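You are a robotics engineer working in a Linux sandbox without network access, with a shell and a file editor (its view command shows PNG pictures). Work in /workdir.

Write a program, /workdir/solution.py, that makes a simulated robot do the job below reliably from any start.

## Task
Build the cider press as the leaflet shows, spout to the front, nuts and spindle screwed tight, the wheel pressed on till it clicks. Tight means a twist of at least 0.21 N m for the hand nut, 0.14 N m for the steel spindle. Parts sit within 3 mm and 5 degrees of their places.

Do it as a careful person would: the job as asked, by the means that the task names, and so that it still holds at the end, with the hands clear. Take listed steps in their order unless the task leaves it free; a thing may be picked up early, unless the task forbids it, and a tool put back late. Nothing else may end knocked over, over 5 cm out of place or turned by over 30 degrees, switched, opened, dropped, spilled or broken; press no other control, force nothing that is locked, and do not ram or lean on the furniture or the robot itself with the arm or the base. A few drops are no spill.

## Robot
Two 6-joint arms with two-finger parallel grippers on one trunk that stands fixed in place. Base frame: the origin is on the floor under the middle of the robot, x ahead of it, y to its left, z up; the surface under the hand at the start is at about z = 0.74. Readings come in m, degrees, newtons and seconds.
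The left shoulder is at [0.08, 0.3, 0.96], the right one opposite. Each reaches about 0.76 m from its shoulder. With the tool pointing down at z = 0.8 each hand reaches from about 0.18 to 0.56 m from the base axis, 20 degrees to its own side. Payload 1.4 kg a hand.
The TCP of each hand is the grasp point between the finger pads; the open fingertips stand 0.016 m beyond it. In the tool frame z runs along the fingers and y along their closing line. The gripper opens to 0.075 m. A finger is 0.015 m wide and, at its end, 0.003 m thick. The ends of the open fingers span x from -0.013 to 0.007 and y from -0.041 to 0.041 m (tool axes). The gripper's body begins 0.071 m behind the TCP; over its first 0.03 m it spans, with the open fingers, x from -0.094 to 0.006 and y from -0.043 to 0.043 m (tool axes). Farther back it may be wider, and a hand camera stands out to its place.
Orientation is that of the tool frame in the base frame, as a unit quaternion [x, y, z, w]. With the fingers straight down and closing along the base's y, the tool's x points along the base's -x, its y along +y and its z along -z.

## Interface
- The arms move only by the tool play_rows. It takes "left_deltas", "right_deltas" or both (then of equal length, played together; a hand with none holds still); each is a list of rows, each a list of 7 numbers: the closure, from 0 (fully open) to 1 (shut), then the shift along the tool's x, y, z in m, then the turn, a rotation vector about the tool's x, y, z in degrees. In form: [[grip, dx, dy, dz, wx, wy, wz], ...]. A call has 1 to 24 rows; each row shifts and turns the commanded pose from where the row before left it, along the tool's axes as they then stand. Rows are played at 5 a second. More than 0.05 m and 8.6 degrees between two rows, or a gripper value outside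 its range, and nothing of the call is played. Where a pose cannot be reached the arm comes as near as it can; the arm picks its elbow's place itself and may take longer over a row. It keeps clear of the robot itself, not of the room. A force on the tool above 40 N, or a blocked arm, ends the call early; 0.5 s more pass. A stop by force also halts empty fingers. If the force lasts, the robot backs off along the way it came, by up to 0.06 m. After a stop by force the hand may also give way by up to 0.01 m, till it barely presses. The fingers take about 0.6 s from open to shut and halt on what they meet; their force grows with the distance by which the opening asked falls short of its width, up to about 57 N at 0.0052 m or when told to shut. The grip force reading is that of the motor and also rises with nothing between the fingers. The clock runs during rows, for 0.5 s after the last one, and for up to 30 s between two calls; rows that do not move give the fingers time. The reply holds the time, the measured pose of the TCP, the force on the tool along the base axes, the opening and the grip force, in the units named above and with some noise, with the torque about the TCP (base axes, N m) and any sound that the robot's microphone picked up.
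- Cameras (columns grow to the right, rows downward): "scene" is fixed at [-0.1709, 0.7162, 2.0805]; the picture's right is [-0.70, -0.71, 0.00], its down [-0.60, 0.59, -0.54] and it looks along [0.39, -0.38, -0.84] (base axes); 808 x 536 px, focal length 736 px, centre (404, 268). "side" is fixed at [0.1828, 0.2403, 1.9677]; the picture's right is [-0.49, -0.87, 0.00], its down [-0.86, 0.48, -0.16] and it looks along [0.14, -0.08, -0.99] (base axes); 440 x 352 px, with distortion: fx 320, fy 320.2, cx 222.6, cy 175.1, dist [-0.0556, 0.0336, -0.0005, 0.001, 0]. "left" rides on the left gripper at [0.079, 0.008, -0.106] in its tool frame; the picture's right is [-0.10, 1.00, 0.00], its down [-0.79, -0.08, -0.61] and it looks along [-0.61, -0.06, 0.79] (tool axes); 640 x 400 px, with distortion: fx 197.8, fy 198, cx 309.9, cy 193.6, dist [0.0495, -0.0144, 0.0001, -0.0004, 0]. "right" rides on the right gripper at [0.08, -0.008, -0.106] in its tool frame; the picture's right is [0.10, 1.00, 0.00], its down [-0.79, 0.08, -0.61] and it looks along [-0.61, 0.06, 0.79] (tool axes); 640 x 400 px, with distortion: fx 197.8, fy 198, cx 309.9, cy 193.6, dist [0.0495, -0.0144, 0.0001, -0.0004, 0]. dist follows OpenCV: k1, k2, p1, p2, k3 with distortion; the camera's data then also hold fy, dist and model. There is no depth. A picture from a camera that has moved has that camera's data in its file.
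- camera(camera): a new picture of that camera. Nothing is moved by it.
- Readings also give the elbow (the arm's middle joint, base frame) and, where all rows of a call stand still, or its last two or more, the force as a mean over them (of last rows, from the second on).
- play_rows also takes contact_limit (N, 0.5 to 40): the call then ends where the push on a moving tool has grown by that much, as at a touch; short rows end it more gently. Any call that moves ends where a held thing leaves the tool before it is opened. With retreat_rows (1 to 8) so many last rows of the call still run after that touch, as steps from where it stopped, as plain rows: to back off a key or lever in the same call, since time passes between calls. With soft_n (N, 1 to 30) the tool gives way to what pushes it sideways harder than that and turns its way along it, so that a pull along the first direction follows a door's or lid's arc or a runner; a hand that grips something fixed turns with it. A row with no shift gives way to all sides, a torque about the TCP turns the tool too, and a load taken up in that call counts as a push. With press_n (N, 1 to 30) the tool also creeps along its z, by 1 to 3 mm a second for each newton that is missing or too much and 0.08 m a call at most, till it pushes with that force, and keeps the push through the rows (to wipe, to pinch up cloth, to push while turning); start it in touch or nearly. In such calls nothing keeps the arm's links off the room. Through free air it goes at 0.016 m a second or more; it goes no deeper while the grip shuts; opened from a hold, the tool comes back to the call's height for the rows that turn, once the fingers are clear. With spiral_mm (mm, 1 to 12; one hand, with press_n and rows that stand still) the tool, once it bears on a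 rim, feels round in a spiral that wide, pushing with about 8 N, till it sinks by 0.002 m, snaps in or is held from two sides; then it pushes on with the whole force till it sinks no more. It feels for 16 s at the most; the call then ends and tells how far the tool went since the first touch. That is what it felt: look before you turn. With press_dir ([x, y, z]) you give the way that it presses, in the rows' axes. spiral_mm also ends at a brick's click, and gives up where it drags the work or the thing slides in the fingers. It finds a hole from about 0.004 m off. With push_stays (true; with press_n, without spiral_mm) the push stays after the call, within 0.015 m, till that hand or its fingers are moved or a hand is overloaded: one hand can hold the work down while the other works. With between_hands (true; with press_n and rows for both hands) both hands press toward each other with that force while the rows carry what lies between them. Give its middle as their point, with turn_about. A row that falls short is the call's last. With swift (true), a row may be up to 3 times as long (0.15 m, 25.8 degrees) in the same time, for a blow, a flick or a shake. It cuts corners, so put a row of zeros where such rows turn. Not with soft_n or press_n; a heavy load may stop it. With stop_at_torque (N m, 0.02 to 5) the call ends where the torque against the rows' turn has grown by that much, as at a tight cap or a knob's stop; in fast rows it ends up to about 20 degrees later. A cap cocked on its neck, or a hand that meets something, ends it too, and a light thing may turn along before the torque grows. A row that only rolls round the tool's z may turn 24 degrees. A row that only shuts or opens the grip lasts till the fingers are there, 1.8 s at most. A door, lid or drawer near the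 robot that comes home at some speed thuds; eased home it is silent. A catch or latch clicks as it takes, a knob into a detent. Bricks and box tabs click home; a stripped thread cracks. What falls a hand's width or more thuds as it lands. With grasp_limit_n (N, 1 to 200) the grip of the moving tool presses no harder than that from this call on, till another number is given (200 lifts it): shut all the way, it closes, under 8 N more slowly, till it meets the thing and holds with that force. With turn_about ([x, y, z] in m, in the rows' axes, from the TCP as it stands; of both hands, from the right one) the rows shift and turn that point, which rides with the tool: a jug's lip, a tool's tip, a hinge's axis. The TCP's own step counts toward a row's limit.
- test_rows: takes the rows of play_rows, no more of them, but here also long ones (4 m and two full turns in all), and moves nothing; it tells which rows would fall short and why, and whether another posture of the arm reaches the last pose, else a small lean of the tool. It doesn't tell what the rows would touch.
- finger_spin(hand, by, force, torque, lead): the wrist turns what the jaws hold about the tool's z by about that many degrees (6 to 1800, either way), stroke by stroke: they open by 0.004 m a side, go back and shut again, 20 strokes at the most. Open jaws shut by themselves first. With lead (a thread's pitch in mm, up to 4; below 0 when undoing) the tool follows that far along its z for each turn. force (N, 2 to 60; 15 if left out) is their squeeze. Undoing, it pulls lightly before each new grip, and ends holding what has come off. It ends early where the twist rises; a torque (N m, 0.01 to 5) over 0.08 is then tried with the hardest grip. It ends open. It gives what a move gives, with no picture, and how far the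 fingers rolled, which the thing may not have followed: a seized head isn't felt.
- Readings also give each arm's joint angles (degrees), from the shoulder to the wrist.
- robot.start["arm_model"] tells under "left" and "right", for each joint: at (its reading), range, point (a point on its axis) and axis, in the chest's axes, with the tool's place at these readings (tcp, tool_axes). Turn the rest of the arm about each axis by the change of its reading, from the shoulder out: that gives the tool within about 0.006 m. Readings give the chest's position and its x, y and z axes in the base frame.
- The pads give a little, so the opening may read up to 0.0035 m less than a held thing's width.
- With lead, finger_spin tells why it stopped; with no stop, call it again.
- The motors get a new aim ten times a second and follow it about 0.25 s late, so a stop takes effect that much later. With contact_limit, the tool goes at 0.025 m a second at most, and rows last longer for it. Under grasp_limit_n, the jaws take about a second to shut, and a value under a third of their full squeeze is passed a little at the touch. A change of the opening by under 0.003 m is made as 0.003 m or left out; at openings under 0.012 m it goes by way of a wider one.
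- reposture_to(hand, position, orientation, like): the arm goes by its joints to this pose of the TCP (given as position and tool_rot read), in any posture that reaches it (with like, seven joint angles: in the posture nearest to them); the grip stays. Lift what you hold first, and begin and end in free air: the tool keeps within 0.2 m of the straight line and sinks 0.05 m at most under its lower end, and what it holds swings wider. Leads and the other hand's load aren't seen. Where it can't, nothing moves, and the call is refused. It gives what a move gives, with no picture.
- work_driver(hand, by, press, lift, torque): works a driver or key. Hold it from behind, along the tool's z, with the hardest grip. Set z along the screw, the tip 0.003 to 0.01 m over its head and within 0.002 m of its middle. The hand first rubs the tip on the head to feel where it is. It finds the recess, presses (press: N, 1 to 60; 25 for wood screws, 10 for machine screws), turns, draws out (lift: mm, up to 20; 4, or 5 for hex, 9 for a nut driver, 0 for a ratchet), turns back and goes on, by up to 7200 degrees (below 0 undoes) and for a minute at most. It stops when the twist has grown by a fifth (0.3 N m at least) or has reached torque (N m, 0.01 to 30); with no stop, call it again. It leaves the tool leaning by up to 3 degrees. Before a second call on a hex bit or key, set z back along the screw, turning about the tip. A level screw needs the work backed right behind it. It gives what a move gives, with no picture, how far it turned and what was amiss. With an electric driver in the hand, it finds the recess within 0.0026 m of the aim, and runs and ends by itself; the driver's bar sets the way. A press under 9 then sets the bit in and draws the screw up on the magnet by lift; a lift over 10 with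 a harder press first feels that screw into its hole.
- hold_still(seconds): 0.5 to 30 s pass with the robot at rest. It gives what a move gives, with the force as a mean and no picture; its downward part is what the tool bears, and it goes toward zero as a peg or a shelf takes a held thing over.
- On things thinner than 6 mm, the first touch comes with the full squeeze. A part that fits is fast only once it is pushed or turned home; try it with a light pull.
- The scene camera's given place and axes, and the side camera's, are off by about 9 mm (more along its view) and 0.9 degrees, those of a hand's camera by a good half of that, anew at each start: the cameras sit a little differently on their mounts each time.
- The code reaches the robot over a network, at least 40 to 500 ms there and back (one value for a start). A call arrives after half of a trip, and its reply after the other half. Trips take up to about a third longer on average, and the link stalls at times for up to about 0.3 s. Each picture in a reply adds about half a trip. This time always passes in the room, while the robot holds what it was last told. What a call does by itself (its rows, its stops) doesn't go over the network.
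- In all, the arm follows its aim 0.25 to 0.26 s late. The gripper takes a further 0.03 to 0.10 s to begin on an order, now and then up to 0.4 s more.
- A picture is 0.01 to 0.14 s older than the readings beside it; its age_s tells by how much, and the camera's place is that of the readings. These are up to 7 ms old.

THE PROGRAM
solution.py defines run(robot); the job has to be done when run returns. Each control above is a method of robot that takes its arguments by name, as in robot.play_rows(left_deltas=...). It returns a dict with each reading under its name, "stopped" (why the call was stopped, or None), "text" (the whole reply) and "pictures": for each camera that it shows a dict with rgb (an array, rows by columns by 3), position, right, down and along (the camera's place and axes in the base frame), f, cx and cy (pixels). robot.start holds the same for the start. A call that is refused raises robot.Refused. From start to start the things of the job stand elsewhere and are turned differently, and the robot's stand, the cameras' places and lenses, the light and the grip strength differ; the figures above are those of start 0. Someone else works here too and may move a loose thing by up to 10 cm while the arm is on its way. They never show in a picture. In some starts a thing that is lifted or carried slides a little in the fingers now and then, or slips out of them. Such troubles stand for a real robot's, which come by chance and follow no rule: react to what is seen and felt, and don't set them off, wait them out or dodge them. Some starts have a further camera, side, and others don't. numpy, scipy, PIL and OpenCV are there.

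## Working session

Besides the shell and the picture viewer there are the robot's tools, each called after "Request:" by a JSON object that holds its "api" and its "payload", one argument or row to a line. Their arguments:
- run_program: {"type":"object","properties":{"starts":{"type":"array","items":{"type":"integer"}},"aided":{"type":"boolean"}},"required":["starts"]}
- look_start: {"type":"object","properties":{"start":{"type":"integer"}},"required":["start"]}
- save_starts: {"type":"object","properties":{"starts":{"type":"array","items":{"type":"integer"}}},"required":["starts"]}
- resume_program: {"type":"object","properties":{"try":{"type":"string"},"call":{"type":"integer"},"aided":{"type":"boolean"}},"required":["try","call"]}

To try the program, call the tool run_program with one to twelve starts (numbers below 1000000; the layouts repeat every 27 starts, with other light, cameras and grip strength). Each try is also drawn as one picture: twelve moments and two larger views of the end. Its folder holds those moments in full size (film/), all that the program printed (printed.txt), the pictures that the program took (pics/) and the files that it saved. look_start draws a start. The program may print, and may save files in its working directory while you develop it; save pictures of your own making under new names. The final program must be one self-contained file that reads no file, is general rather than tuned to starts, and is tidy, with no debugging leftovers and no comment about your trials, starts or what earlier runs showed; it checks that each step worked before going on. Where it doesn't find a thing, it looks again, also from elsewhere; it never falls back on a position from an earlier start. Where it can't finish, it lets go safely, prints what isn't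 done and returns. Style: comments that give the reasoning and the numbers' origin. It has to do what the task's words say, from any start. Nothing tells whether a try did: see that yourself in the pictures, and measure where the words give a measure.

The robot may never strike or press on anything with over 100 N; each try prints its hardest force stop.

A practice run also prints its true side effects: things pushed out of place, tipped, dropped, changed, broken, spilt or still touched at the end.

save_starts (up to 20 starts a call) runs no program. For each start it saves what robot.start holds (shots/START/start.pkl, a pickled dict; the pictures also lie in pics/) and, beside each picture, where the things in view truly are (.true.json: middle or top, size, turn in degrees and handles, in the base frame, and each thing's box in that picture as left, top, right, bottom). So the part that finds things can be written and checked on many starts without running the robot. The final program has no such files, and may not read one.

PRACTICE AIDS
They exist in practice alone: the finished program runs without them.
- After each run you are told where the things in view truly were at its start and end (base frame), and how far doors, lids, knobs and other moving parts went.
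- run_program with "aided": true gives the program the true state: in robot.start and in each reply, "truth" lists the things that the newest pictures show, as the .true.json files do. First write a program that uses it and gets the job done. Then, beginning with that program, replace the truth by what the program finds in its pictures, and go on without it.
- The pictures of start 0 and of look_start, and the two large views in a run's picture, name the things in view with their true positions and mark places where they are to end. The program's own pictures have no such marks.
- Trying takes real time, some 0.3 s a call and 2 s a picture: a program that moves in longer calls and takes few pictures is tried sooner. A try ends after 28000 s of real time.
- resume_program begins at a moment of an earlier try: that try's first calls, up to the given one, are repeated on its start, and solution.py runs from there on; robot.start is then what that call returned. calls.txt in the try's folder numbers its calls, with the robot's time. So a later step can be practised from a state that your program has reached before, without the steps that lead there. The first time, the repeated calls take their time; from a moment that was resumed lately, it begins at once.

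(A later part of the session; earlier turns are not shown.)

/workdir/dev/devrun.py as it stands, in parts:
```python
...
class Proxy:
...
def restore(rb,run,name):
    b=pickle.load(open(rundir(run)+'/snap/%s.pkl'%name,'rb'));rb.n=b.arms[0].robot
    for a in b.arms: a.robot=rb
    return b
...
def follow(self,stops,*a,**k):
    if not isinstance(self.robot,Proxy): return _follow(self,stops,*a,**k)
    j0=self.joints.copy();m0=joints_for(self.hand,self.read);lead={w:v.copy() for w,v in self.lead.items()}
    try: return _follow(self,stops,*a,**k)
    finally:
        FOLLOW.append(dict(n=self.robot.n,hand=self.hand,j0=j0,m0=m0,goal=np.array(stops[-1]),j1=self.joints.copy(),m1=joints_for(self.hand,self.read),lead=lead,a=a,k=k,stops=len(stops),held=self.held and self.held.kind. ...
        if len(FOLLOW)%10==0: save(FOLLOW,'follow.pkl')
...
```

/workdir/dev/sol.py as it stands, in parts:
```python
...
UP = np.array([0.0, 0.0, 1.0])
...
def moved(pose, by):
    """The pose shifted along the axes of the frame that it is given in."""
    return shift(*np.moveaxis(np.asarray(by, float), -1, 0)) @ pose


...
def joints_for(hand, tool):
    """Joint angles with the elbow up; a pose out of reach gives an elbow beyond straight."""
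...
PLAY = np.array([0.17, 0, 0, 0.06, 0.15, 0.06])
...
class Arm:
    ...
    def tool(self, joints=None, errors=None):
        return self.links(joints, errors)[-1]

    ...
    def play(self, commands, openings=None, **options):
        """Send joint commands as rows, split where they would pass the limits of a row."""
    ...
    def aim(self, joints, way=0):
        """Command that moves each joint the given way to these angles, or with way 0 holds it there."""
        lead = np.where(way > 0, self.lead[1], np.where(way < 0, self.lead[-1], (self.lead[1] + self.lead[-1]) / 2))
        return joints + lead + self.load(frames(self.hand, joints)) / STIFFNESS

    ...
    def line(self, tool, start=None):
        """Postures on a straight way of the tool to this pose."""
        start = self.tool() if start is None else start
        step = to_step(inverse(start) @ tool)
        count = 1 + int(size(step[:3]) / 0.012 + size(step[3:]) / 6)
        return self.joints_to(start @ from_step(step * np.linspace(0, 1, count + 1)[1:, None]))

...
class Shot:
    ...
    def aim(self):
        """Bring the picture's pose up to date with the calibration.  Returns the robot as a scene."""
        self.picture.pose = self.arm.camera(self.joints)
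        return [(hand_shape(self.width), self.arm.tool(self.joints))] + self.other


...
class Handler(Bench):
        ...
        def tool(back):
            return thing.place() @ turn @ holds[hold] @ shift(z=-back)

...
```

```bash
cd /workdir; cat dev/src/60_world.py dev/src/65_search.py dev/src/70_routes.py
```

```text
# --------------------------------------------------------------------------------------
# What is believed about arms and things: one Kalman filter, fed with the edges in pictures.
# --------------------------------------------------------------------------------------

# How far a thing's pose may be off, as a step along and about upright axes through its middle.
SEEN_FROM_AFAR = (0.005, 0.005, 0.0001, 0.05, 0.05, 5)
ROLLING = (0.005, 0.005, 0.003, 8, 8, 8)
NUDGED = (0.002, 0.002, 0, 0, 0, 1.5)
SET_DOWN = (0.0015, 0.0015, 0.0001, 0.05, 0.05, 2)
SEATED = (0.0006, 0.0006, 0.0004, 0.5, 0.5, 0.8)
# The same in the tool's axes: the pads set the closing line, the rest can slide and swing.
GRIPPED = np.array([0.001, 0.0003, 0.001, 0.6, 1.2, 0.6])
# What a single picture gets wrong about any shape, however many edge points it has.
FIT_ERROR = np.diag(np.array([0.00015, 0.00015, 0.00015, 0.08, 0.08, 0.08]) ** 2)


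class Thing:
    """A thing with its pose, which is given in the tool's axes while an arm holds it."""

    def __init__(self, kind, slot):
        self.kind, self.slot, self.pose, self.holder = kind, slot, None, None
        self.seated = False
        # How many points of its outline the last picture should show, and the share that it did show.
        self.points, self.match = 0, 0.0
        # The share that bears its pose out.  Steel on the grey table shows the fewest edges.
        self.least = 0.35 if kind.shape.stuff[0] == STEEL else 0.45

    def place(self):
        return self.pose if self.holder is None else self.holder.tool() @ self.pose

    def middle(self):
        return apply(self.place(), self.kind.shape.middle)

    def confirmed(self):
        return self.points > 0 and self.match > self.least


class Shot:
    """A hand camera's picture with the robot as it stood."""

    def __init__(self, arm, other):
        self.arm, self.joints, self.width = arm, arm.joints, round(arm.width / MM)
        self.picture = Picture(arm.robot.camera(camera=arm.hand)["pictures"][arm.hand])
        self.other = other.outline()

    def aim(self):
        """Bring the picture's pose up to date with the calibration.  Returns the robot as a scene."""
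        self.picture.pose = self.arm.camera(self.joints)
        return [(hand_shape(self.width), self.arm.tool(self.joints))] + self.other


class World:
    def __init__(self, arms):
        self.arms, self.things, self.rng = arms, [], np.random.default_rng(0)
        self.slots = {arm: np.arange(30) + 30 * k for k, arm in enumerate(arms)}
        self.cov = np.diag(np.tile(ERROR_SPREAD, 2) ** 2)
        self.last_joints = {arm: arm.joints for arm in arms}

    def other(self, arm):
        return self.arms[1 - self.arms.index(arm)]

    def all_of(self, kind):
        return [thing for thing in self.things if thing.kind is kind]

    def scene(self, without=()):
        return [(thing.kind.shape, thing.place()) for thing in self.things if thing not in without]

    def add(self, kind, pose, spread, on=None):
        self.things.append(Thing(kind, np.arange(6) + len(self.cov)))
        self.cov = np.pad(self.cov, (0, 6))
        self.put(self.things[-1], pose, spread, on=on)
        return self.things[-1]

    def put(self, thing, pose, spread, holder=None, on=None):
        """Start afresh with a thing's pose: lying, held by an arm, or sitting on another thing."""
        if thing.holder is not None:
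            thing.holder.held = None
        if holder is not None:
            holder.held = thing
        thing.pose, thing.holder = pose, holder
        carry, source = (np.zeros((6, 6)), thing) if on is None else (carry_step(inverse(pose) @ on.pose), on)
        self.cov[thing.slot] = carry @ self.cov[source.slot]
        self.cov[:, thing.slot] = self.cov[:, source.slot] @ carry.T
        self.loosen(thing, spread)

    def loosen(self, thing, spread):
        """Allow for a thing having moved: a held one about the TCP, a lying one about its middle."""
        about = np.eye(4) if thing.holder is not None else shift(*thing.middle())
        carry = carry_step(inverse(thing.pose) @ about) * spread
        self.cov[np.ix_(thing.slot, thing.slot)] += carry @ carry.T

    def anchor(self, thing):
        """From now on measure all places from this fixed thing, since a common error of all does no harm."""
        tie = self.cov[:, thing.slot]
        self.cov -= tie @ np.linalg.solve(tie[thing.slot] + np.diag(np.repeat([1e-9, 1e-4], 3)), tie.T)

    def _wander(self, arm, joints):
        """The unexplained rest of an arm's error is forgotten over about 15 degrees of travel."""
        kept = np.exp(-(size(joints - self.last_joints[arm]) + 0.3) / 15)
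        slot = self.slots[arm][WANDER]
        arm.errors[WANDER] *= kept
        self.cov[slot] *= kept
        self.cov[:, slot] *= kept
        self.cov[slot, slot] += (1 - kept ** 2) * ERROR_SPREAD[WANDER] ** 2
        self.last_joints[arm] = joints

    def _drift(self, arm, place, joints):
        """How each error of an arm moves its tool or camera, as steps in the base frame."""
        nudges = np.vstack([np.zeros(30), np.diag(ERROR_SPREAD * 0.01)])
        poses = place(np.tile(joints, (31, 1)), arm.errors + nudges)
        drift = np.zeros((6, len(self.cov)))
        drift[:, self.slots[arm]] = to_step(poses[1:] @ inverse(poses[0])).T / (ERROR_SPREAD * 0.01)
        return drift

    def _ties(self, shot):
        """For each thing, and last for the fingers: how the filter's numbers move it against the camera."""
        camera = self._drift(shot.arm, shot.arm.camera, shot.joints)
        tools = {arm: self._drift(arm, arm.tool, shot.joints if arm is shot.arm else arm.joints) for arm in self.arms}
        ties = []
        for thing in self.things:
            ties.append(carry_step(inverse(thing.place())) @ (tools.get(thing.holder, 0) - camera))
            ties[-1][:, thing.slot] += np.eye(6)
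        return ties + [carry_step(inverse(shot.arm.tool(shot.joints))) @ (tools[shot.arm] - camera)]

    def _change(self, change):
        for arm in self.arms:
            arm.errors = arm.errors + change[self.slots[arm]]
        for thing in self.things:
            thing.pose = thing.pose @ from_step(change[thing.slot])

    def steer(self, shot, base):
        """Match the base's plate by its colour while an arm is still too far off for edges.

        Poses are drawn from what the filter allows, then again and again from round the best of them.
        Returns whether wood was found within the plate's outline and none beside it.
        """
        picture, robot = shot.picture, shot.aim()
        picture.balance(robot)
        wood = (2 * stuff_layers(picture)[WOOD] - 1) * picture.uncovered(robot)
        view, points, signs = inverse(picture.pose) @ base.pose, [], []
        for inward in (-25, -12, -4, 4, 12, 40):
            corners = oblong(inward - PLATE[0], PLATE[0] - inward, inward - PLATE[1], PLATE[1] - inward) * MM
            for one, other in zip(corners, np.roll(corners, 1, 0)):
                # A side that faces the camera ends at the table, the others at the plate's top.
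                height = PLATE_TOP * MM * ((inverse(view)[:2, 3] - one) @ (one + other) < 0)
                points += [(*point, height) for point in np.linspace(one, other, 8, endpoint=False)]
                signs += [np.sign(inward)] * 8
        tie = self._ties(shot)[self.things.index(base)]
        allowed = tie @ self.cov @ tie.T
        best = self.rng.multivariate_normal(np.zeros(6), allowed, 100)
        for _ in range(12):
            steps = self.rng.multivariate_normal(best.mean(0), 1.7 * np.cov(best.T), 1000)
            pixels = picture.pixels(apply(view @ from_step(steps), points))
            shown = picture.sample(pixels, wood) * picture.inside(pixels) * signs
            score = shown.mean(1) - 0.004 * (steps @ np.linalg.inv(allowed) * steps).sum(1)
            best = steps[np.argsort(-score)[:80]]
        if score.max() < 0.55:
            return False
        rough = 2 * np.cov(best.T) + np.diag(np.array([0.001, 0.001, 0.001, 0.3, 0.3, 0.3]) ** 2)
        self._change(self.cov @ tie.T @ np.linalg.solve(allowed + rough, best.mean(0)))
        return True

    def absorb(self, shot):
        """Correct arms and things by a picture, the plainest first.  What it does not bear out is left as it is."""
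        self._wander(shot.arm, shot.joints)
        if self.other(shot.arm).held is not None:
            self._wander(self.other(shot.arm), self.other(shot.arm).joints)
        shot.picture.balance(self.scene() + shot.aim())
        ties = self._ties(shot)
        sizes = [thing.kind.shape.radius / size(thing.middle() - shot.picture.pose[:3, 3]) for thing in self.things]
        for index in [len(sizes)] + sorted(range(len(sizes)), key=lambda k: -sizes[k] * self.things[k].least ** 6):
            tie, thing = ties[index], self.things[index] if index < len(sizes) else None
            allowed, scene = tie @ self.cov @ tie.T, self.scene() + shot.aim()
            if thing is not None and sizes[index] < 0.05:
                thing.points = 0
                continue
            match = Match(shot.picture, scene, index, 1.5 * allowed + 4 * FIT_ERROR, self.rng)
            if thing is not None:
                thing.points, thing.match = match.points, match.share
            if match.share > 0.6 if thing is None else thing.confirmed():
                eased = np.linalg.inv(np.eye(6) + match.firm @ FIT_ERROR * (9 if thing is None else 1))
                gain = self.cov @ tie.T @ np.linalg.inv(np.eye(6) + eased @ match.firm @ allowed) @ eased
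                self._change(gain @ match.pull)
                self.cov -= gain @ match.firm @ tie @ self.cov
                self.cov = (self.cov + self.cov.T) / 2
        shot.aim()

    def look(self, arm):
        shot = Shot(arm, self.other(arm))
        self.absorb(shot)
        return shot
# --------------------------------------------------------------------------------------
# Finding things anywhere on the table, from pictures laid out as if seen from above.
# --------------------------------------------------------------------------------------

CELL = 0.003
# A chart reaches this far beyond where things are sought: half the beam and its surroundings.
RIM = 0.165


def pattern(shape, rest):
    """Points to know a lying shape by: on its upper edges (with their directions), within it, and beside it."""
    corners = apply(rest, shape.corners)
    x, y = np.meshgrid(*(np.arange(corners[:, k].min() - 0.012, corners[:, k].max() + 0.012, 0.0015) for k in (0, 1)),
                       indexing="ij")
    above = shift(z=TABLE_Z + 4)
    rays = unit(np.stack([x, y, np.full(x.shape, -4.0)], -1).reshape(-1, 3))
    depth = first_hits(above, rays, [(shape, moved(rest, TABLE_Z * UP))])[0]
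    height = np.maximum(4 + depth * rays[:, 2], 0).reshape(x.shape).astype(np.float32)
    top = cv2.dilate(height, np.ones((3, 3)))
    slope = [cv2.GaussianBlur(part, (0, 0), 1) for part in np.gradient(height)]
    brink = (top - height > 0.0035) & (np.hypot(*slope) > 0.0005)
    beside = (cv2.dilate(height, np.ones((13, 13))) > 0.002) & (cv2.dilate(height, np.ones((7, 7))) < 0.002)
    rng = np.random.default_rng(0)

    def some(mask, count, *columns):
        return rng.permutation(np.stack([column[mask] for column in columns], 1))[:count]

    within = rng.permutation(apply(rest, shape.cloud))[:20]
    return (some(brink, 130, x, y, top, np.degrees(np.arctan2(slope[1], slope[0]))),
            np.vstack([some(cv2.erode(height, np.ones((3, 3))) > 0.002, 40, x, y, height), within]),
            some(beside, 50, x, y, np.minimum(cv2.dilate(height, np.ones((13, 13))), 0.03) / 2))


class Chart:
    """A stretch of table as several pictures show it, at any height.  Known things are left blank."""

    def __init__(self, shots, known, middle, half):
        self.x, self.y = (np.arange(middle[k] - half[k] - RIM, middle[k] + half[k] + RIM, CELL) for k in (0, 1))
        self.sources, self.levels = [], {}
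        for shot in shots:
            layers = {HIDDEN: shot.picture.uncovered(known + shot.aim()), **stuff_layers(shot.picture)}
            self.sources.append((shot.picture, layers))

    def level(self, stuff, height):
        """At this height: how much each cell looks like the stuff, and the edges there as a doubled angle."""
        height = round(height / 0.005) * 0.005 if height < 0.035 else round(height / 0.015) * 0.015
        if (stuff, height) not in self.levels:
            sums, total = 0, 0.15
            x, y = np.meshgrid(self.x[::4], self.y[::4], indexing="ij")
            for picture, layers in self.sources:
                seen = apply(inverse(picture.pose), np.stack([x, y, np.full(x.shape, TABLE_Z + height)], -1))
                coarse = np.dstack([picture.pixels(seen), (0.3 / size(seen)) ** 3 * (seen[..., 2] > 0.05)])
                fine = cv2.warpAffine(coarse.astype(np.float32), np.eye(2, 3) * 4, (len(self.y), len(self.x)))
                weight = fine[..., 2] * picture.inside(fine[..., :2]) * picture.sample(fine[..., :2], layers[HIDDEN])
                look = picture.sample(fine[..., :2], layers[stuff])
                along_x, along_y = (cv2.Sobel(look, -1, k, 1 - k) / 4 for k in (0, 1))
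                square = along_x ** 2 + along_y ** 2
                edges = np.stack([along_x ** 2 - along_y ** 2, 2 * along_x * along_y]) / (square + 0.08)
                sums = sums + weight * np.vstack([[square / (square + 0.15) if stuff == STEEL else look], edges])
                total = total + weight
            self.levels[stuff, height] = sums / total
        return self.levels[stuff, height]

    def scores(self, shape, rest, yaws):
        """For each yaw, how well a shape that lies in this way matches with its origin at each cell."""
        brink, within, beside = pattern(shape, rest)
        rim = int(RIM / CELL)
        for yaw in yaws:
            score = 0
            for points, share in ((brink, None), (within, 1), (beside, -1)):
                for point, (i, j) in zip(points, np.round(apply(turn_z(yaw), points[:, :3])[:, :2] / CELL).astype(int)):
                    layers = self.level(shape.stuff[0], point[2])[:, rim + i:i - rim, rim + j:j - rim]
                    if share is None:
                        angle = np.radians(2 * (point[3] + yaw))
                        score += layers[1] * float(np.cos(angle) / len(points))
                        score += layers[2] * float(np.sin(angle) / len(points))
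                    else:
                        score += layers[0] * (share / len(points))
            yield score

    def best(self, kind, taken=()):
        """Score and pose of the best match for a kind of thing, off the places that others take up."""
        rim = int(RIM / CELL)
        cells = np.stack(np.meshgrid(self.x[rim:-rim], self.y[rim:-rim], TABLE_Z, indexing="ij"), -1)[:, :, 0]
        barred = np.zeros(cells.shape[:2], np.float32)
        for shape, pose in taken:
            barred += (np.abs(apply(inverse(pose), cells) - shape.middle) < 0.7 * shape.half)[..., :2].all(-1) \
                * (size(cells - apply(pose, shape.middle)) < shape.radius + 0.03)
        sought, best = BOWL if kind is PAN else kind, (-np.inf,)
        for rest in kind.rests:
            period = 360 / sought.turns if rest[2, 2] > 0.99 else 360
            # From one yaw to the next the thing's far end moves by about three cells.
            count = 1 if period <= 360 / ROUND else int(np.ceil(period * kind.shape.radius / 0.5))
            yaws = np.arange(count) * period / count
            for yaw, score in zip(yaws, self.scores(sought.shape, rest, yaws)):
                cell = np.unravel_index((score - barred).argmax(), score.shape)
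                best = max(best, ((score - barred)[cell], yaw, cell, rest), key=lambda match: match[0])
        score, yaw, cell, rest = best
        if kind is PAN:
            # The spout is too small a part of the pan to be matched with the rest.
            yaws = np.arange(0, 360, 3)
            yaw = yaws[np.argmax([spout[cell] for spout in self.scores(SPOUT, rest, yaws)])]
        return score, moved(turn_z(yaw) @ rest, cells[cell])
# --------------------------------------------------------------------------------------
# Keeping clear: of the table, the things, the other arm and the robot's own stand.
# --------------------------------------------------------------------------------------

STAND_FRONT = 0.13


def clearance(arm, joints, opening, scene, extra=0.0, carried=None):
    """For each posture the least free room, as a share of the room wanted there; under 0 is a collision.

    The room wanted grows from 1.5 mm at the fingertips, which the camera watches, to 9 mm at the rest of
    the arm, and is at least `extra`.  `carried` is a shape with its pose in the tool's axes.
    """
    fingers = finger_points(round(opening / MM))
    cloud = np.zeros((0, 3)) if carried is None else apply(carried[1], carried[0].cloud)
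    radii = np.r_[BALLS[:, 4] * MM, fingers[:, 3], np.zeros(len(cloud))]
    wanted = np.r_[np.full(len(BALLS), 9 * MM), 1.5 * MM + 1.2 * fingers[:, 3], np.full(len(cloud), 2 * MM)]
    on_hand = np.r_[BALLS[:, 0] == 6, np.ones(len(radii) - len(BALLS), bool)]
    shares = []
    for chunk in np.array_split(np.arange(len(joints)), 1 + len(joints) // 120):
        links = arm.links(joints[chunk])
        points = np.concatenate([balls_at(links), apply(links[-1], np.vstack([fingers[:, :3], cloud]))], 1)
        room = np.maximum(wanted, np.broadcast_to(extra, len(joints))[chunk, None])
        gaps = np.where(on_hand, np.minimum(points[..., 2] - arm.floor, points[..., 0] - STAND_FRONT), 1)
        for upper in np.flatnonzero(BALLS[:, 0] == 1):
            gaps = np.minimum(gaps, np.where(on_hand, size(points - points[:, [upper]]) - radii[upper], 1))
        flat, within = points.reshape(-1, 3), (radii + 2.5 * room).ravel()
        for shape, pose in scene:
            close = np.flatnonzero(((flat - apply(pose, shape.middle)) ** 2).sum(1) < (shape.radius + within) ** 2)
            if len(close):
                found = shape.distances(apply(inverse(pose), flat[close]), within[close])
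                gaps.ravel()[close] = np.minimum(gaps.ravel()[close], found)
        shares.append(np.minimum((gaps - radii) / room, 2.5).min(1))
    return np.concatenate(shares)


def leaning(place, heading, tilt, roll=0.0):
    """A tool that leans from straight down toward a heading; with roll 0 its camera is underneath."""
    return moved(turn_z(heading) @ turn_y(180 - tilt) @ turn_z(roll), place)


def heading_to(hand, place):
    return np.degrees(np.arctan2(*(place - shoulder(hand)[:3, 3])[..., 1::-1].T))


def travel(one, other):
    """Rough measure of the way between two postures, in tens of degrees of a large joint."""
    return size((one - other) * [1, 1, 1, 0.5, 0.5, 0.35]) / 10


def route(arm, goal, scene, opening, rng):
    """Postures that lead to the goal with 15 mm to spare, less only near the two ends."""
    carried = None if arm.held is None else (arm.held.kind.shape, arm.held.pose)
    ends = np.array([arm.joints, goal])
    tools = arm.tool(ends)
    least = np.minimum(clearance(arm, ends, opening, scene, carried=carried) - 0.1, 0.9)

    def is_free(one, other):
        joints = np.linspace(one, other, 4 + int(7 * travel(one, other)))
        steps = to_step((inverse(tools)[:, None] @ arm.tool(joints)).reshape(-1, 4, 4))
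        away = (size(steps[:, :3]) + 0.002 * size(steps[:, 3:])).reshape(2, -1)
        needed = np.minimum(least[:, None] + 15 * np.maximum(away - 0.02, 0), 0.9).min(0)
        extra = np.clip(0.25 * away.min(0), 0, 0.015)
        return all((clearance(arm, joints[k::3], opening, scene, extra[k::3], carried) > needed[k::3]).all()
                   for k in range(3))

    stops = []
    for tool in tools:
        inward = -unit((tool[:3, 3] - shoulder(arm.hand)[:3, 3]) * [1, 1, 0])
        for way in (inward, -tool[:3, 2], np.array([-1.0, 0, 0])):
            stops += [moved(tool, up * UP + back * way) for up, back in
                      ((0.05, 0), (0.13, 0), (0.02, 0.07), (0.07, 0.06), (0.16, 0.08), (0.04, 0.16), (0.22, 0.15))
                      if back or way is inward]
    blend = ends[0] + rng.random((30, 1)) * (ends[1] - ends[0])
    raised = blend + rng.normal([0, -22, 8, 0, 0, 0], [8, 14, 18, 18, 12, 12], (30, 6))
    nodes = np.vstack([arm.joints_to(np.array(stops)), raised])
    nodes = nodes[np.isfinite(strain(nodes))]
    nodes = np.vstack([ends, nodes[clearance(arm, nodes, opening, scene, 0.01, carried) > 0.9]])
    # Shortest way first; a leg is checked only when it is about to be used.
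    queue, before = [(0.0, 0.0, 0, 0)], {}
    for _ in range(1500):
        if not queue:
            break
        _, cost, node, last = heapq.heappop(queue)
        if node in before or (node and not is_free(nodes[last], nodes[node])):
            continue
        before[node] = last
        if node == 1:
            path = [1]
            while before[path[-1]]:
                path.append(before[path[-1]])
            return nodes[path[::-1]]
        for k in set(range(len(nodes))) - set(before):
            further = cost + travel(nodes[node], nodes[k]) + 0.5
            heapq.heappush(queue, (further + 2 * travel(nodes[k], goal), further, k, node))
    raise Trouble(f"no free way was found for the {arm.hand} arm")


def viewpoint(arm, target, distance, scene, rng, unlike=(), extra=0.025):
    """A free posture from which the camera sees the target unhidden, unlike the given postures if it can be."""
    count = 500
    # The fingers hide the lower half of the picture; its free part lies round this ray in the tool's axes.
    rays = unit(np.c_[np.full(count, -0.2), rng.uniform(-0.35, 0.35, count), np.ones(count)])
    ahead = arm.mount[:3, 3] + rays * distance * rng.uniform(0.85, 1.2, (count, 1))
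    tools = leaning(target, heading_to(arm.hand, target) + rng.uniform(-70, 70, count), rng.uniform(-15, 65, count),
                    rng.uniform(-95, 95, count)) @ shift(*-ahead.T)
    joints = arm.joints_to(tools)
    cost = strain(joints) + 0.1 * travel(joints, arm.joints) + 0.02 * lean_of(tools @ turn_x(180))
    for seen in unlike:
        cost = cost + 4 * np.exp(-travel(joints, seen) / 3)
    best = np.argsort(cost)[:min(np.isfinite(cost).sum(), 120)]
    if len(best):
        carried = None if arm.held is None else (arm.held.kind.shape, arm.held.pose)
        for k in best[clearance(arm, joints[best], arm.opening, scene, extra, carried) > 1]:
            eye = arm.camera(joints[k])[:3, 3]
            sight = target - eye
            if first_hits(shift(*eye), unit(sight)[None], scene)[0][0] > size(sight) - 0.03:
                return joints[k]
    return None
```

```bash
cd /workdir; cat dev/src/75_holds.py dev/src/80_survey.py dev/src/85_handling.py dev/devrun.py solution.py dev/build.py dev/fl.py
```

```text
# --------------------------------------------------------------------------------------
# Choosing how to hold a part.  Upright the tool reaches only 0.49 m, so it has to lean, and it
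# can lean only about the closing line.  A hold must suit both ends of the part's way.
# --------------------------------------------------------------------------------------

# The middle of the pads lies this far beyond the TCP; a hand comes in along its fingers from this far.
PAD, STANDOFF = 0.008, 0.04
# A part is carried to this far above where it meets its seat.
ABOVE = 0.012
# Above this cost a way is cramped enough to be worth setting the part down for another hold.
AWKWARD = 7.0


@functools.cache
def holds_of(kind):
    """Every way to hold a kind of part: the grip of each, and the tool's pose in the part's frame."""
    turns = (turn_y(np.arange(0, 360, 6))[:, None] @ turn_z(np.array([0, 180]))).reshape(-1, 4, 4) @ shift(z=-PAD)
    return np.repeat(kind.grips, len(turns)), np.concatenate([grip.pose @ turns for grip in kind.grips])


def lean_cost(tools):
    """The more a tool leans, the longer is the lever of a downward push on its soft wrist."""
    return 0.3 * (lean_of(tools @ turn_x(180)) / 45) ** 2


def effort(arm, kind, tools, grips, pose, rise, scene):
    """Cost of each tool pose at a part that has this pose: coming in, backing off, and lifting by `rise`."""
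    cost = lean_cost(tools) + [grip.cost / 2 for grip in grips]
    hardest, least = np.zeros(len(tools)), np.full(len(tools), np.inf)
    for back, up in ((0, 0), (STANDOFF, 0), (0, rise), (STANDOFF / 2, 0), (0, rise / 2)):
        left = np.flatnonzero(np.isfinite(hardest) & (least > 0.55))
        if not len(left):
            break
        joints = arm.joints_to(moved(tools[left] @ shift(z=-back), up * UP))
        hardest[left] = np.maximum(hardest[left], strain(joints))
        for grip in set(grips[left]):
            own = np.isfinite(hardest[left]) & (grips[left] == grip)
            if own.any():
                room = clearance(arm, joints[own], grip.width if up else grip.opening,
                                 scene + [(kind.shape, pose)] * (not up))
                least[left[own]] = np.minimum(least[left[own]], room)
    return np.where(least > 0.55, cost + hardest + 2 * np.maximum(1.6 - least, 0) ** 2, np.inf)


class Site:
    """A pose at which an arm takes or leaves a part, with the cost and the tool's best pose for each hold."""

    def __init__(self, arm, kind, pose, rise, scene, chosen=None):
        grips, holds = holds_of(kind)
        self.arm, self.pose, self.rise = arm, pose, rise
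        tools = (pose @ kind.alike)[:, None] @ holds
        # The calibration shifts the joints by a few degrees at most, so the plain model can sort out the rest.
        plain = joints_for(arm.hand, tools)
        worth = ((plain > LOW - 2) & (plain < HIGH + 2)).all(-1) & (plain[..., 2] > STRAIGHT + 0.1)
        turn, hold = np.nonzero(worth if chosen is None else worth & chosen)
        costs = np.full(worth.shape, np.inf)
        costs[turn, hold] = effort(arm, kind, tools[turn, hold], grips[hold], pose, rise, scene)
        self.cost, self.turn = costs.min(0), costs.argmin(0)
# --------------------------------------------------------------------------------------
# Getting about, and getting to know the table.
# --------------------------------------------------------------------------------------


class Bench:
    def __init__(self, robot):
        self.arms = [Arm(robot, hand) for hand in SIDE]
        self.world = World(self.arms)
        self.rng = np.random.default_rng(0)
        # All that is taken for granted of the base: it stands somewhere within reach, about square to the robot.
        self.base = self.world.add(BASE, shift(0.57, 0.05, TABLE_Z), (0.08, 0.14, 0.0001, 0.01, 0.01, 8))

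    def obstacles(self, arm, without=()):
        return self.world.scene([arm.held, *without]) + self.world.other(arm).outline()

    def go(self, arm, joints, opening=None):
        opening = arm.opening if opening is None else opening
        stops = route(arm, joints, self.obstacles(arm), max(opening, arm.width) if arm.held is None else arm.width,
                      self.rng)
        arm.follow(stops, 1.0 if arm.held is None else 0.7, opening=opening)

    def park(self, arm):
        """High up and out to the arm's own side, where it is in nobody's way or view."""
        rest = np.array([52 * SIDE[arm.hand], -8, 85, 55, 0, 0])
        if travel(arm.joints, rest) > 0.5:
            self.go(arm, rest)

    def view(self, arm, target, distance, unlike=()):
        """A picture of a place, or None if this arm cannot see it."""
        for farther in (1, 1.2, 1.45):
            joints = viewpoint(arm, np.asarray(target), distance * farther, self.obstacles(arm), self.rng, unlike)
            if joints is not None:
                self.go(arm, joints, WIDEST if arm.held is None else None)
                return Shot(arm, self.world.other(arm))
        return None

    def calibrate(self, arm):
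        """Learn an arm's errors from the fixed base, seen in postures as unlike as can be."""
        # The base is still bare, so a picture counts only if it shows nearly all the edges that it should.
        shots, good, usual, self.base.least = [], 0, self.base.least, 0.72
        for _ in range(14):
            target = self.base.pose[:3, 3] + self.rng.normal(0, 0.03 if good else 0.06, 3) * [1, 1, 0]
            shot = self.view(arm, target, 0.43 if good < 2 else 0.38, [shot.joints for shot in shots])
            if shot is not None:
                shots.append(shot)
                if good >= 3 or self.world.steer(shot, self.base):
                    self.world.absorb(shot)
                    good += self.base.confirmed()
            if good == 5:
                self.base.least = usual
                return shots
        raise Trouble(f"the {arm.hand} camera did not find the base")

    def look_over(self, arm, reaches, distance, unlike=()):
        """Pictures of the arm's own half of the table, at these (ahead, aside) from the base."""
        shots = []
        for ahead, aside in reaches:
            target = self.base.pose[:3, 3] + [ahead, aside * SIDE[arm.hand], 0]
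            shot = self.view(arm, target, distance, unlike)
            if shot is not None:
                self.world.absorb(shot)
                shots.append(shot)
        return shots

    def add(self, kind, pose):
        if kind is FULL_RACK:
            rack = self.world.add(RACK, pose, SEEN_FROM_AFAR)
            for slot in RACK_SLOTS:
                self.world.add(STAVE, pose @ shift(*slot[:3, 3] * MM), SEATED, on=rack)
        else:
            self.world.add(kind, pose, ROLLING if kind is SPINDLE else SEEN_FROM_AFAR)

    def survey(self):
        shots = []
        for arm in self.arms:
            # Back and up is free: the arm came from there, and the rods stand farther out.
            arm.pin(moved(arm.read, (-0.04, 0, 0.11)))
        self.park(self.arms[1])
        for arm in self.arms:
            shots += self.calibrate(arm)
            shots += self.look_over(arm, ((-0.17, 0.05), (-0.13, 0.27), (0.1, 0.25), (0.05, 0.47), (-0.13, 0.47)), 0.37)
            self.park(arm)
        self.world.anchor(self.base)
        # Steel is grey like the table and known only by edges, so it is sought when the rest can be left out.
        for kinds in ((FULL_RACK, BEAM, HOOP, RING, RAM, WHEEL, CUP, NUT, NUT), (PAN,), (SPINDLE,)):
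            chart = Chart(shots, self.world.scene(), self.base.pose[:3, 3] - (0.03, 0, 0), (0.26, 0.64))
            for kind in kinds:
                self.add(kind, chart.best(kind, self.world.scene())[1])
            for shot in shots:
                self.world.absorb(shot)
        for arm in self.arms:
            arm.floor = TABLE_Z
        return shots
# --------------------------------------------------------------------------------------
# Taking parts, passing them on, and setting them into their seats.
# --------------------------------------------------------------------------------------


class Seat:
    """A part's place on another thing, and the height over that place at which the two first meet."""

    def __init__(self, on, pose, entry):
        self.on, self.relative, self.entry = on, pose, entry * MM

    def pose(self, height=0.0):
        return moved(self.on.pose @ self.relative, height * UP)


class Handler(Bench):
    def look(self, arm):
        return self.world.look(arm)

    def take(self, thing, site, hold):
        """Grip a thing in the given way, lift it, and see how it sits between the fingers."""
        arm, giver, kind = site.arm, thing.holder, thing.kind
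        grips, holds = holds_of(kind)
        grip, turn = grips[hold], kind.alike[site.turn[hold]]

        def tool(back):
            return thing.place() @ turn @ holds[hold] @ shift(z=-back)

        if giver is None:
            self.park(self.world.other(arm))
        self.go(arm, arm.joints_to(tool(STANDOFF)), grip.opening)
        if giver is None:
            self.world.loosen(thing, NUDGED)
        self.look(arm)
        if not thing.confirmed():
            raise Trouble(f"the {kind.name} is not where it was")
        for back in (0.02, 0):
            arm.follow(arm.line(tool(back)), 0.5)
            arm.settle(tool(back), 0.0012)
            self.look(arm)
        arm.settle(tool(0), 0.0008)
        arm.set_fingers(0)
        if not -0.004 < arm.width - grip.width < 0.003:
            raise Trouble(f"the fingers closed to {arm.width / MM:.0f} mm on the {kind.name}")
        # The pads bring the gripped faces square to the closing line and to its middle.
        faces = inverse(arm.tool()) @ thing.place() @ turn @ grip.pose
        square = from_step(np.r_[0, 0, 0, np.degrees(np.cross(faces[:3, 1], [0, np.sign(faces[1, 1]), 0]))])
        faces = moved(square @ moved(faces, -faces[:3, 3]), faces[:3, 3] * [1, 0, 1])
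        self.world.put(thing, faces @ inverse(turn @ grip.pose), GRIPPED, holder=arm)
        arm.grip = grip
        if giver is None:
            arm.follow(arm.line(moved(arm.tool(), site.rise * UP)), 0.3, free=False)
        else:
            self.back_off(giver)
        self.look(arm)

    def back_off(self, arm):
        arm.set_fingers(arm.grip.opening)
        arm.follow(arm.line(arm.tool() @ shift(z=-STANDOFF)), 0.5)

    def hover(self, thing, seat, height, within):
        """Bring a held thing to this height over its seat, till a picture shows it there."""
        arm = thing.holder
        for attempt in range(5):
            self.look(arm)
            tool, foot = seat.pose(height) @ inverse(thing.pose), thing.pose[:3, 3]
            miss = to_step(inverse(seat.pose(height)) @ thing.place())
            if size(miss[:2]) < within and abs(miss[2]) < 0.001 and size(miss[3:]) < 1.2:
                return
            arm.settle(tool, 0.7 * within, foot)

    def carry_to(self, thing, seat):
        """Carry a held thing to above its seat, in the best of the turns in which it fits there."""
        arm, kind = thing.holder, thing.kind
        tools = seat.pose() @ kind.alike @ inverse(thing.pose)
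        cost = effort(arm, kind, tools, np.repeat(arm.grip, len(tools)), seat.pose(), seat.entry + ABOVE, self.obstacles(arm))
        if not np.isfinite(cost.min()):
            raise Trouble(f"the {kind.name} cannot be brought to its place as it is held")
        seat.relative = seat.relative @ kind.alike[cost.argmin()]
        self.park(self.world.other(arm))
        self.go(arm, arm.joints_to(moved(tools[cost.argmin()], (seat.entry + ABOVE) * UP)))
        self.world.loosen(thing, GRIPPED)

    def lower(self, thing, seat, height):
        arm = thing.holder
        arm.follow(arm.line(seat.pose(height) @ inverse(thing.pose)), 0.12, free=False)
        return to_step(inverse(seat.pose()) @ thing.place())

    def let_go(self, thing, seat):
        arm = thing.holder
        self.world.put(thing, seat.pose(), SEATED, on=seat.on)
        self.back_off(arm)
        self.look(arm)

    def fetch(self, thing, seat):
        kind = thing.kind
        takes = [Site(arm, kind, thing.pose, kind.rise, self.world.scene([thing])) for arm in self.arms]
        gives = [Site(arm, kind, seat.pose(), seat.entry + ABOVE, self.world.scene([thing])) for arm in self.arms]
        costs = np.array([take.cost + give.cost for take, give in zip(takes, gives)])
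        k, hold = np.unravel_index(costs.argmin(), costs.shape)
        if not np.isfinite(costs.min()):
            raise Trouble("no direct way")
        self.take(thing, takes[k], hold)
"""Development harness: counts calls, saves states for offline replay and for resume_program."""
import sys,time,pickle,copyreg,os,glob,traceback
sys.path.insert(0,'/workdir');sys.path.insert(0,'/workdir/dev')
import numpy as np,cv2
np.set_printoptions(precision=2,suppress=True,linewidth=200)
import sol
from sol import *
KINDS={k.name:k for k in vars(sol).values() if isinstance(k,Kind)}
def kind_named(n): return KINDS[n]
copyreg.pickle(Kind,lambda k:(kind_named,(k.name,)))
copyreg.pickle(Shape,lambda s:(Shape,(s.solids,)))
class Proxy:
    def __init__(s,robot): s.robot=robot;s.n=0;s.start=robot.start;s.Refused=robot.Refused;s.truth={};s.t=0;s.wait=0;s.last=None
    def __getattr__(s,name):
        if name.startswith('__'): raise AttributeError(name)
        def call(**kw):
            t=time.time();s.n+=1;r=getattr(s.robot,name)(**kw);s.wait+=time.time()-t;s.t=r.get('t',s.t)
            if name=='camera': s.last=r
            return r
        return call
    def __reduce__(s): return (int,(s.n,))
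def save(obj,name):
    with open(name,'wb') as f: pickle.dump(obj,f)
def strip(arm_list):
    for a in arm_list: a.reply={k:v for k,v in a.reply.items() if k!='pictures'}
VERBOSE=[1]
_absorb=World.absorb
def absorb(self,shot,*a,**k):
    rb=shot.arm.robot
    if isinstance(rb,Proxy):
        if not hasattr(shot,'n'): shot.n=rb.n;shot.truth=(rb.last or {}).get('truth')
        strip(self.arms);os.makedirs('st',exist_ok=True);rgb=shot.picture.rgb;shot.picture.rgb=None
        if not os.path.exists('st/%04d.pkl'%shot.n): save((self,shot),'st/%04d.pkl'%shot.n)
        shot.picture.rgb=rgb
    t=time.process_time();cam=shot.arm.camera(shot.joints);r=_absorb(self,shot,*a,**k)
    if VERBOSE[0]:
        d=to_step(inverse(cam)@shot.picture.pose)
        print('  #%s %s cam %.1fmm %.2f° (%.1fs)'%(getattr(shot,'n','?'),shot.arm.hand[0],size(d[:3])*1e3,size(d[3:]),time.process_time()-t),' '.join('%s%s%d/%d'%(x.kind.name[:3],'*' if x.holder else '',x.match*100,x.points) for x in self.things if x.points>7 and (VERBOSE[0]>1 or x.holder or not x.confirmed() or x.kind is BASE)))
    return r
World.absorb=absorb
_shot=Shot.__init__
def shot_init(self,arm,other):
    _shot(self,arm,other)
    if isinstance(arm.robot,Proxy): self.n=arm.robot.n;self.truth=(arm.robot.last or {}).get('truth')
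Shot.__init__=shot_init
def rundir(run): return sorted(glob.glob(f'/workdir/runs/{run}')or glob.glob(f'/workdir/runs/{run}*'))[-1] if not run.startswith('/') else run
def picfile(run,n):
    run=rundir(run)
    fs=sorted((f for f in glob.glob(f'{run}/pics/*.png') if not os.path.basename(f).startswith('000')),key=lambda f:int(os.path.basename(f).split('_')[0]))
    cs=[int(l.split()[0]) for l in open(f'{run}/calls.txt') if l.split()[-1]=='camera']
    return fs[cs.index(n)-len(cs)]
def load(run,n):
    """(world, shot) as they were before picture n was absorbed"""
    run=rundir(run)
    w,s=pickle.load(open(f'{run}/st/%04d.pkl'%n,'rb'))
    w.rng=getattr(w,'rng',np.random.default_rng(0))
    s.picture.rgb=cv2.imread(picfile(run,n))[...,::-1].astype(np.float32)
    return w,s
def draw(w,shot,scale=2,crop=None,extra=(),gamma=.8):
    pic=shot.picture;scene=w.scene()+list(extra);n=len(scene);scene+=shot.aim()
    im=np.clip((pic.rgb[...,::-1]/np.percentile(pic.rgb,90))**gamma*220,0,255).astype(np.uint8);im=cv2.resize(im,None,fx=scale,fy=scale,interpolation=cv2.INTER_CUBIC)
    for k in range(n+1):
        e=Edges(pic,scene,k)
        for (u,v),su in zip((e.pixels+.5)*scale-.5,e.sure):
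            cv2.circle(im,(int(round(u*8)),int(round(v*8))),5,(0,255,0) if su else (255,255,0),-1,cv2.LINE_AA,3)
    if crop is not None: im=im[int(crop[1]*scale):int(crop[3]*scale),int(crop[0]*scale):int(crop[2]*scale)]
    return im
def show(run,ns,scale=1.5,crop=(60,0,580,260),cols=2,fit=True,out='/workdir/tmp/a.png'):
    from montage import montage
    ims=[]
    for n in ns:
        w,s=load(run,n)
        if fit: w.absorb(s)
        ims.append(draw(w,s,scale,crop))
    cv2.imwrite(out,montage(ims,cols,labels=ns))
import json
def offline_shot(f,arm,other=None):
    d=json.load(open(f[:-4]+'.json'));d['rgb']=cv2.imread(f)[...,::-1]
    s=Shot.__new__(Shot);s.arm=arm;s.picture=Picture(d);s.joints=joints_for(arm.hand,s.picture.pose@inverse(arm.mount));s.width=75;s.other=[] if other is None else other.outline()
    return s
# ---- snapshots for resume_program, and traces
GRIPS={id(g):(k.name,i) for k in KINDS.values() for i,g in enumerate(k.grips)}
def grip_named(k,i): return KINDS[k].grips[min(i,len(KINDS[k].grips)-1)]
copyreg.pickle(Grip,lambda g:(grip_named,GRIPS[id(g)]))
def snap(b,name):
    rb=b.arms[0].robot;strip(b.arms);os.makedirs('snap',exist_ok=True);save(b,'snap/%s.pkl'%name);print('== snap',name,'call',rb.n,'t',rb.t)
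def restore(rb,run,name):
    b=pickle.load(open(rundir(run)+'/snap/%s.pkl'%name,'rb'));rb.n=b.arms[0].robot
    for a in b.arms: a.robot=rb
    return b
def mm(step): return '[%s | %s]'%(' '.join('%.1f'%v for v in step[:3]*1e3),' '.join('%.1f'%v for v in step[3:]))
def force(arm):
    r=arm.reply;return np.array(r.get(arm.hand+'_mean force',r[arm.hand+'_force']))
def rel(thing,seat): return to_step(inverse(shift(*seat.pose()[:3,3]))@thing.place()@inverse(moved(seat.pose(),-seat.pose()[:3,3])))
def tell(tag,thing,seat,arm=None):
    arm=arm or thing.holder;print('   ',tag,arm.robot.n,mm(rel(thing,seat)),'F',force(arm).round(1),'w%.1f'%(arm.width*1e3),arm.reply.get('sound',''),arm.reply['stopped'] or '')
def truth(b,name):
    rb=b.arms[0].robot;return [(np.round(np.array(t['centre'])*1e3).astype(int).tolist(),t.get('yaw')) for t in (rb.last or {}).get('truth',[]) if name in t['name']]
FOLLOW=[]
_follow=Arm.follow
def follow(self,stops,*a,**k):
    if not isinstance(self.robot,Proxy): return _follow(self,stops,*a,**k)
    j0=self.joints.copy();m0=joints_for(self.hand,self.read);lead={w:v.copy() for w,v in self.lead.items()}
    try: return _follow(self,stops,*a,**k)
    finally:
        FOLLOW.append(dict(n=self.robot.n,hand=self.hand,j0=j0,m0=m0,goal=np.array(stops[-1]),j1=self.joints.copy(),m1=joints_for(self.hand,self.read),lead=lead,a=a,k=k,stops=len(stops),held=self.held and self.held.kind.name,F=force(self)))
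        if len(FOLLOW)%10==0: save(FOLLOW,'follow.pkl')
Arm.follow=follow
import sys; sys.path.insert(0,'/workdir/dev')
from devrun import *
def run(robot):
    t=time.time();rb=Proxy(robot);b=restore(rb,'014_start0','pan_hover');arm=b.arms[0];rng=np.random.default_rng(1)
    th=arm.held;foot=th.pose[:3,3];T=moved(arm.tool(),UP*.012);arm.follow(arm.line(T),.3)
    for k in range(8):
        g=moved(T,rng.normal(0,.0015,3));arm.settle(g,.0003,foot)
    save(FOLLOW,'follow.pkl')
import glob,sys
def text(): return ''.join(open(f).read().rstrip('\n')+'\n\n' for f in sorted(glob.glob('/workdir/dev/src/*.py'))).rstrip('\n')+'\n'
open('/workdir/dev/sol.py','w').write(text())
from devrun import *
F=pickle.load(open(rundir(sys.argv[1])+'/follow.pkl','rb'))
f=lambda v:' '.join('%5.2f'%x if abs(x)>.004 else '    .' for x in v)
for r in F[int(sys.argv[2]):int(sys.argv[3])]:
    d=r['goal']-r['j0'];L=np.where(d>0,r['lead'][1],r['lead'][-1])*(np.abs(d)>.004)
    print(r['n'],'want',f(d),'| miss',f(r['j1']-r['goal']),'| lead',f(L))
```

View /workdir/start0/pics/000_scene.png

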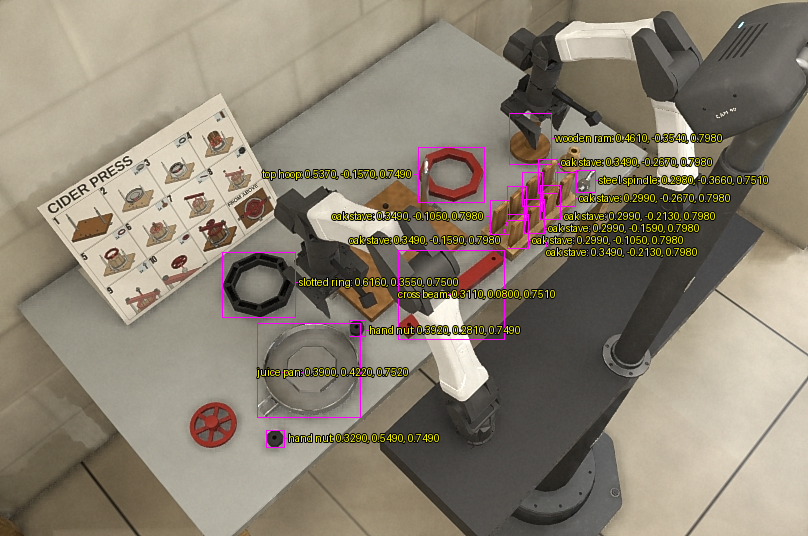

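```bash
cd /workdir; ls start0 start0/pics runs/014_start0 runs/014_start0/film runs/014_start0/snap; cd dev; python fl.py 015 0 45
```

```text
runs/014_start0:
calls.txt
film
film.png
pics
printed.txt
snap
solution.py
st

runs/014_start0/film:
00_0s.png
01_20s.png
02_36s.png
03_59s.png
04_80s.png
05_99s.png
06_112s.png
07_133s.png
08_158s.png
09_188s.png
10_210s.png
11_245s.png

runs/014_start0/snap:
pan.pkl
pan_hover.pkl
ring.pkl
ring_hover.pkl

start0:
pics

start0/pics:
000_left.json
000_left.png
000_right.json
000_right.png
000_scene.json
000_scene.png
000_side.json
000_side.png
95 want  0.01 -1.35 -0.93  2.28     .  0.01 | miss -0.01 -0.18 -0.17  0.47     .  0.03 | lead  1.08 -2.11 -1.49  0.64     .  0.82
96 want  0.18  0.26 -0.18     .     .     . | miss  0.28 -0.22  0.19     .     .     . | lead  1.08  1.01 -1.31     .     .     .
97 want -0.28  0.22 -0.19     .     .     . | miss -0.21 -0.11  0.08  0.08     . -0.02 | lead -0.97  1.30 -1.57     .     .     .
98 want  0.21  0.14 -0.14     .     .     . | miss  0.06  0.43 -0.18 -0.04     .     . | lead  0.80  1.49 -1.65     .     .     .
99 want -0.06 -0.45  0.21     .     .     . | miss -0.04  0.15 -0.23     .     .     . | lead -0.75 -1.93  0.02     .     .     .
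100 want  0.04 -0.15  0.23     .     .     . | miss -0.04  0.03  0.03     .     . -0.06 | lead  0.74 -2.08  0.32     .     .     .
101 want  0.03 -0.04 -0.02     .     .     . | miss  0.02 -0.21 -0.05     .     .  0.01 | lead  0.85 -2.11 -1.47     .     .     .
102 want -0.11 -0.40  1.12 -0.69     .     . | miss  0.11  0.08  0.14 -0.15     .  0.13 | lead -0.71 -1.89  0.29 -1.66     .     .
103 want -0.09 -0.13 -0.04     .     .     . | miss  0.07     . -0.02     .  0.02     . | lead -0.89 -1.97 -1.42     .     .     .
104 want -0.06     .  0.02     .     .     . | miss     . -0.01  0.04     .     . -0.01 | lead -1.03     .  0.15     .     .     .
105 want     .  0.20 -0.31     .     .     . | miss     . -0.18  0.28     .     .     . | lead     .  1.05 -1.40     .     .     .
106 want     .  0.18 -0.28     .     .     . | miss     .     . -0.13  0.17     .     . | lead     .  1.31 -1.74     .     .     .
107 want -0.04  0.22 -0.30     .     .     . | miss -0.04 -0.01  0.18 -0.02     . -0.08 | lead -1.04  1.31 -1.61     .     .     .
108 want  0.03     . -0.15     .     .     . | miss -0.03 -0.08 -0.00 -0.13     .     . | lead  0.84     . -1.87     .     .     .
109 want  0.03  0.03  0.11     .     .     . | miss     .  0.27 -0.24     .     .  0.00 | lead  0.94  1.33  0.10     .     .     .
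110 want     . -0.27  0.24     .     .     . | miss  0.01  0.19 -0.10 -0.01     .  0.01 | lead     . -1.98  0.34     .     .     .
111 want     . -0.19  0.11     .     .     . | miss  0.03  0.16 -0.11     .     . -0.01 | lead     . -2.23  0.44     .     .     .
112 want -0.04 -0.16  0.11     .     .     . | miss -0.26 -0.17 -0.06  0.04     . -0.04 | lead -0.99 -2.46  0.62     .     .     .
113 want  0.15  0.28  0.18     .     .     . | miss  0.04 -0.29  0.72 -0.02     .     . | lead  0.94  1.06  0.75     .     .     .
114 want -0.04  0.28 -0.70     .     .     . | miss  0.04 -0.10  0.15  0.12     .     . | lead -0.73  1.41 -1.86     .     .     .
115 want -0.04  0.15 -0.24     .     .     . | miss  0.02  0.41 -0.60  0.04     .  0.01 | lead -0.85  1.52 -2.01     .     .     .
116 want -0.02 -0.40  0.56     .     .     . | miss -0.06 -0.35  0.13 -0.15     .  0.05 | lead -0.94 -2.29  0.05     .     .     .
117 want  0.07  0.30 -0.02     .     .     . | miss  0.18 -0.07 -0.14  0.08     .     . | lead  0.89  1.11 -1.42     .     .     .
118 want -0.18  0.10  0.07     .     .     . | miss  0.14 -0.13  0.04 -0.02  0.06     . | lead -0.88  1.17 -0.08     .     .     .
119 want  0.02  0.32 -0.36     .     .     . | miss -0.00  0.04  0.28     .     .     . | lead  0.71  1.37 -1.28     .     .     .
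120 want     . -0.04 -0.28     .     .     . | miss     .  0.02  0.08     .     .     . | lead     . -1.93 -1.63     .     .     .
121 want     . -0.02 -0.08     .     .     . | miss     .     . -0.07     .     .     . | lead     . -1.95 -1.71     .     .     .
122 want     .     .  0.07     .     .     . | miss     . -0.01 -0.05     .     .     . | lead     .     . -0.13     .     .     .
123 want     .     .  0.06     .     .     . | miss     .     . -0.06     .     .     . | lead     .     .     .     .     .     .
124 want     .     .  0.06     .     .     . | miss     . -0.02 -0.03 -0.01     .     . | lead     .     .  0.13     .     .     .
125 want -0.14 -0.30  0.42     .     .     . | miss -0.16  0.20 -0.18     .     .     . | lead -1.09 -1.95  0.22     .     .     .
126 want  0.16 -0.20  0.18     .     .     . | miss -0.07  0.01 -0.07 -0.04     .     . | lead  0.72 -2.22  0.40     .     .     .
127 want  0.07 -0.03  0.11     .     .     . | miss     . -0.12  0.23     .     .     . | lead  0.78 -2.23  0.47     .     .     .
128 want     .  0.12 -0.23     .     .     . | miss     . -0.08  0.19     .     .     . | lead     .  1.34 -1.64     .     .     .
129 want     .  0.08 -0.19     .     .     . | miss     .  0.13 -0.02 -0.04     .     . | lead     .  1.48 -1.89     .     .     .
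130 want     . -0.15  0.06     .     .     . | miss  0.02 -0.27  0.44     .     .     . | lead     . -2.11  0.24     .     .     .
131 want  0.28 -0.04 -0.26     .     .     . | miss  0.06  0.08 -0.34  0.01     .     . | lead  0.79 -1.85 -1.87     .     .     .
132 want -0.06 -0.08  0.34     .     .     . | miss -0.19 -0.16     .     .     .     . | lead -0.93 -1.93 -0.20     .     .     .
133 want  0.19  0.16     .     .     .     . | miss -0.07 -0.03 -0.22  0.10     .     . | lead  0.72  1.35     .     .     .     .
134 want  0.07  0.06  0.14     .     .     . | miss -0.04 -0.07 -0.10     .     .     . | lead  0.79  1.38 -0.19     .     .     .
135 want  0.04  0.07  0.10     .     .     . | miss     .  0.25  0.02 -0.03     .     . | lead  0.90  1.52 -0.03     .     .     .
136 want     . -0.26     .     .     .     . | miss     .  0.26 -0.08     .     .     . | lead     . -1.77     .     .     .     .
```

```bash
cd /workdir
cat > solution.py <<'E'
import sys; sys.path.insert(0,'/workdir/dev')
from devrun import *
def run(robot):
    rb=Proxy(robot);b=restore(rb,'014_start0','pan_hover');arm=b.arms[0];rng=np.random.default_rng(1)
    T=moved(arm.tool(),UP*.02);arm.follow(arm.line(T),.3);q0=arm.joints.copy()
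    m=np.array([1,0,1,0,0,0.])
    for name,run_up,ramp,sg in (('step.5',.5,[1],1),('ramp.5',.5,[.4,.8,1],1),('step1',1,[1],1),('ramp1',1,[.4,.75,.92,1],1),('ramp.5-',.5,[.4,.8,1],-1),('step.5-',.5,[1],-1)):
        out=[]
        for k in range(7):
            q=arm.joints.copy();goal=np.where(m>0,q0+rng.uniform(-.2,.2,6),q);way=m*sg
            back=goal-way*(run_up+2*PLAY)
            cmds=[arm.aim(back,-way)]*2+[arm.aim(back+f*(goal-back),way) for f in ramp]+[arm.aim(goal,way),arm.aim(goal)]
            m0=joints_for(arm.hand,arm.read);arm.play(cmds);mo=joints_for(arm.hand,arm.read)
            out.append(np.where(m>0,mo-goal,mo-m0))
        out=np.array(out);print(name,'J1',out[:,0],'sd %.3f'%out[:,0].std(),'J3',out[:,2],'sd %.3f'%out[:,2].std(),'others',np.abs(out[:,[1,3,4,5]]).max(0))
E
```

```text
(no output)
```

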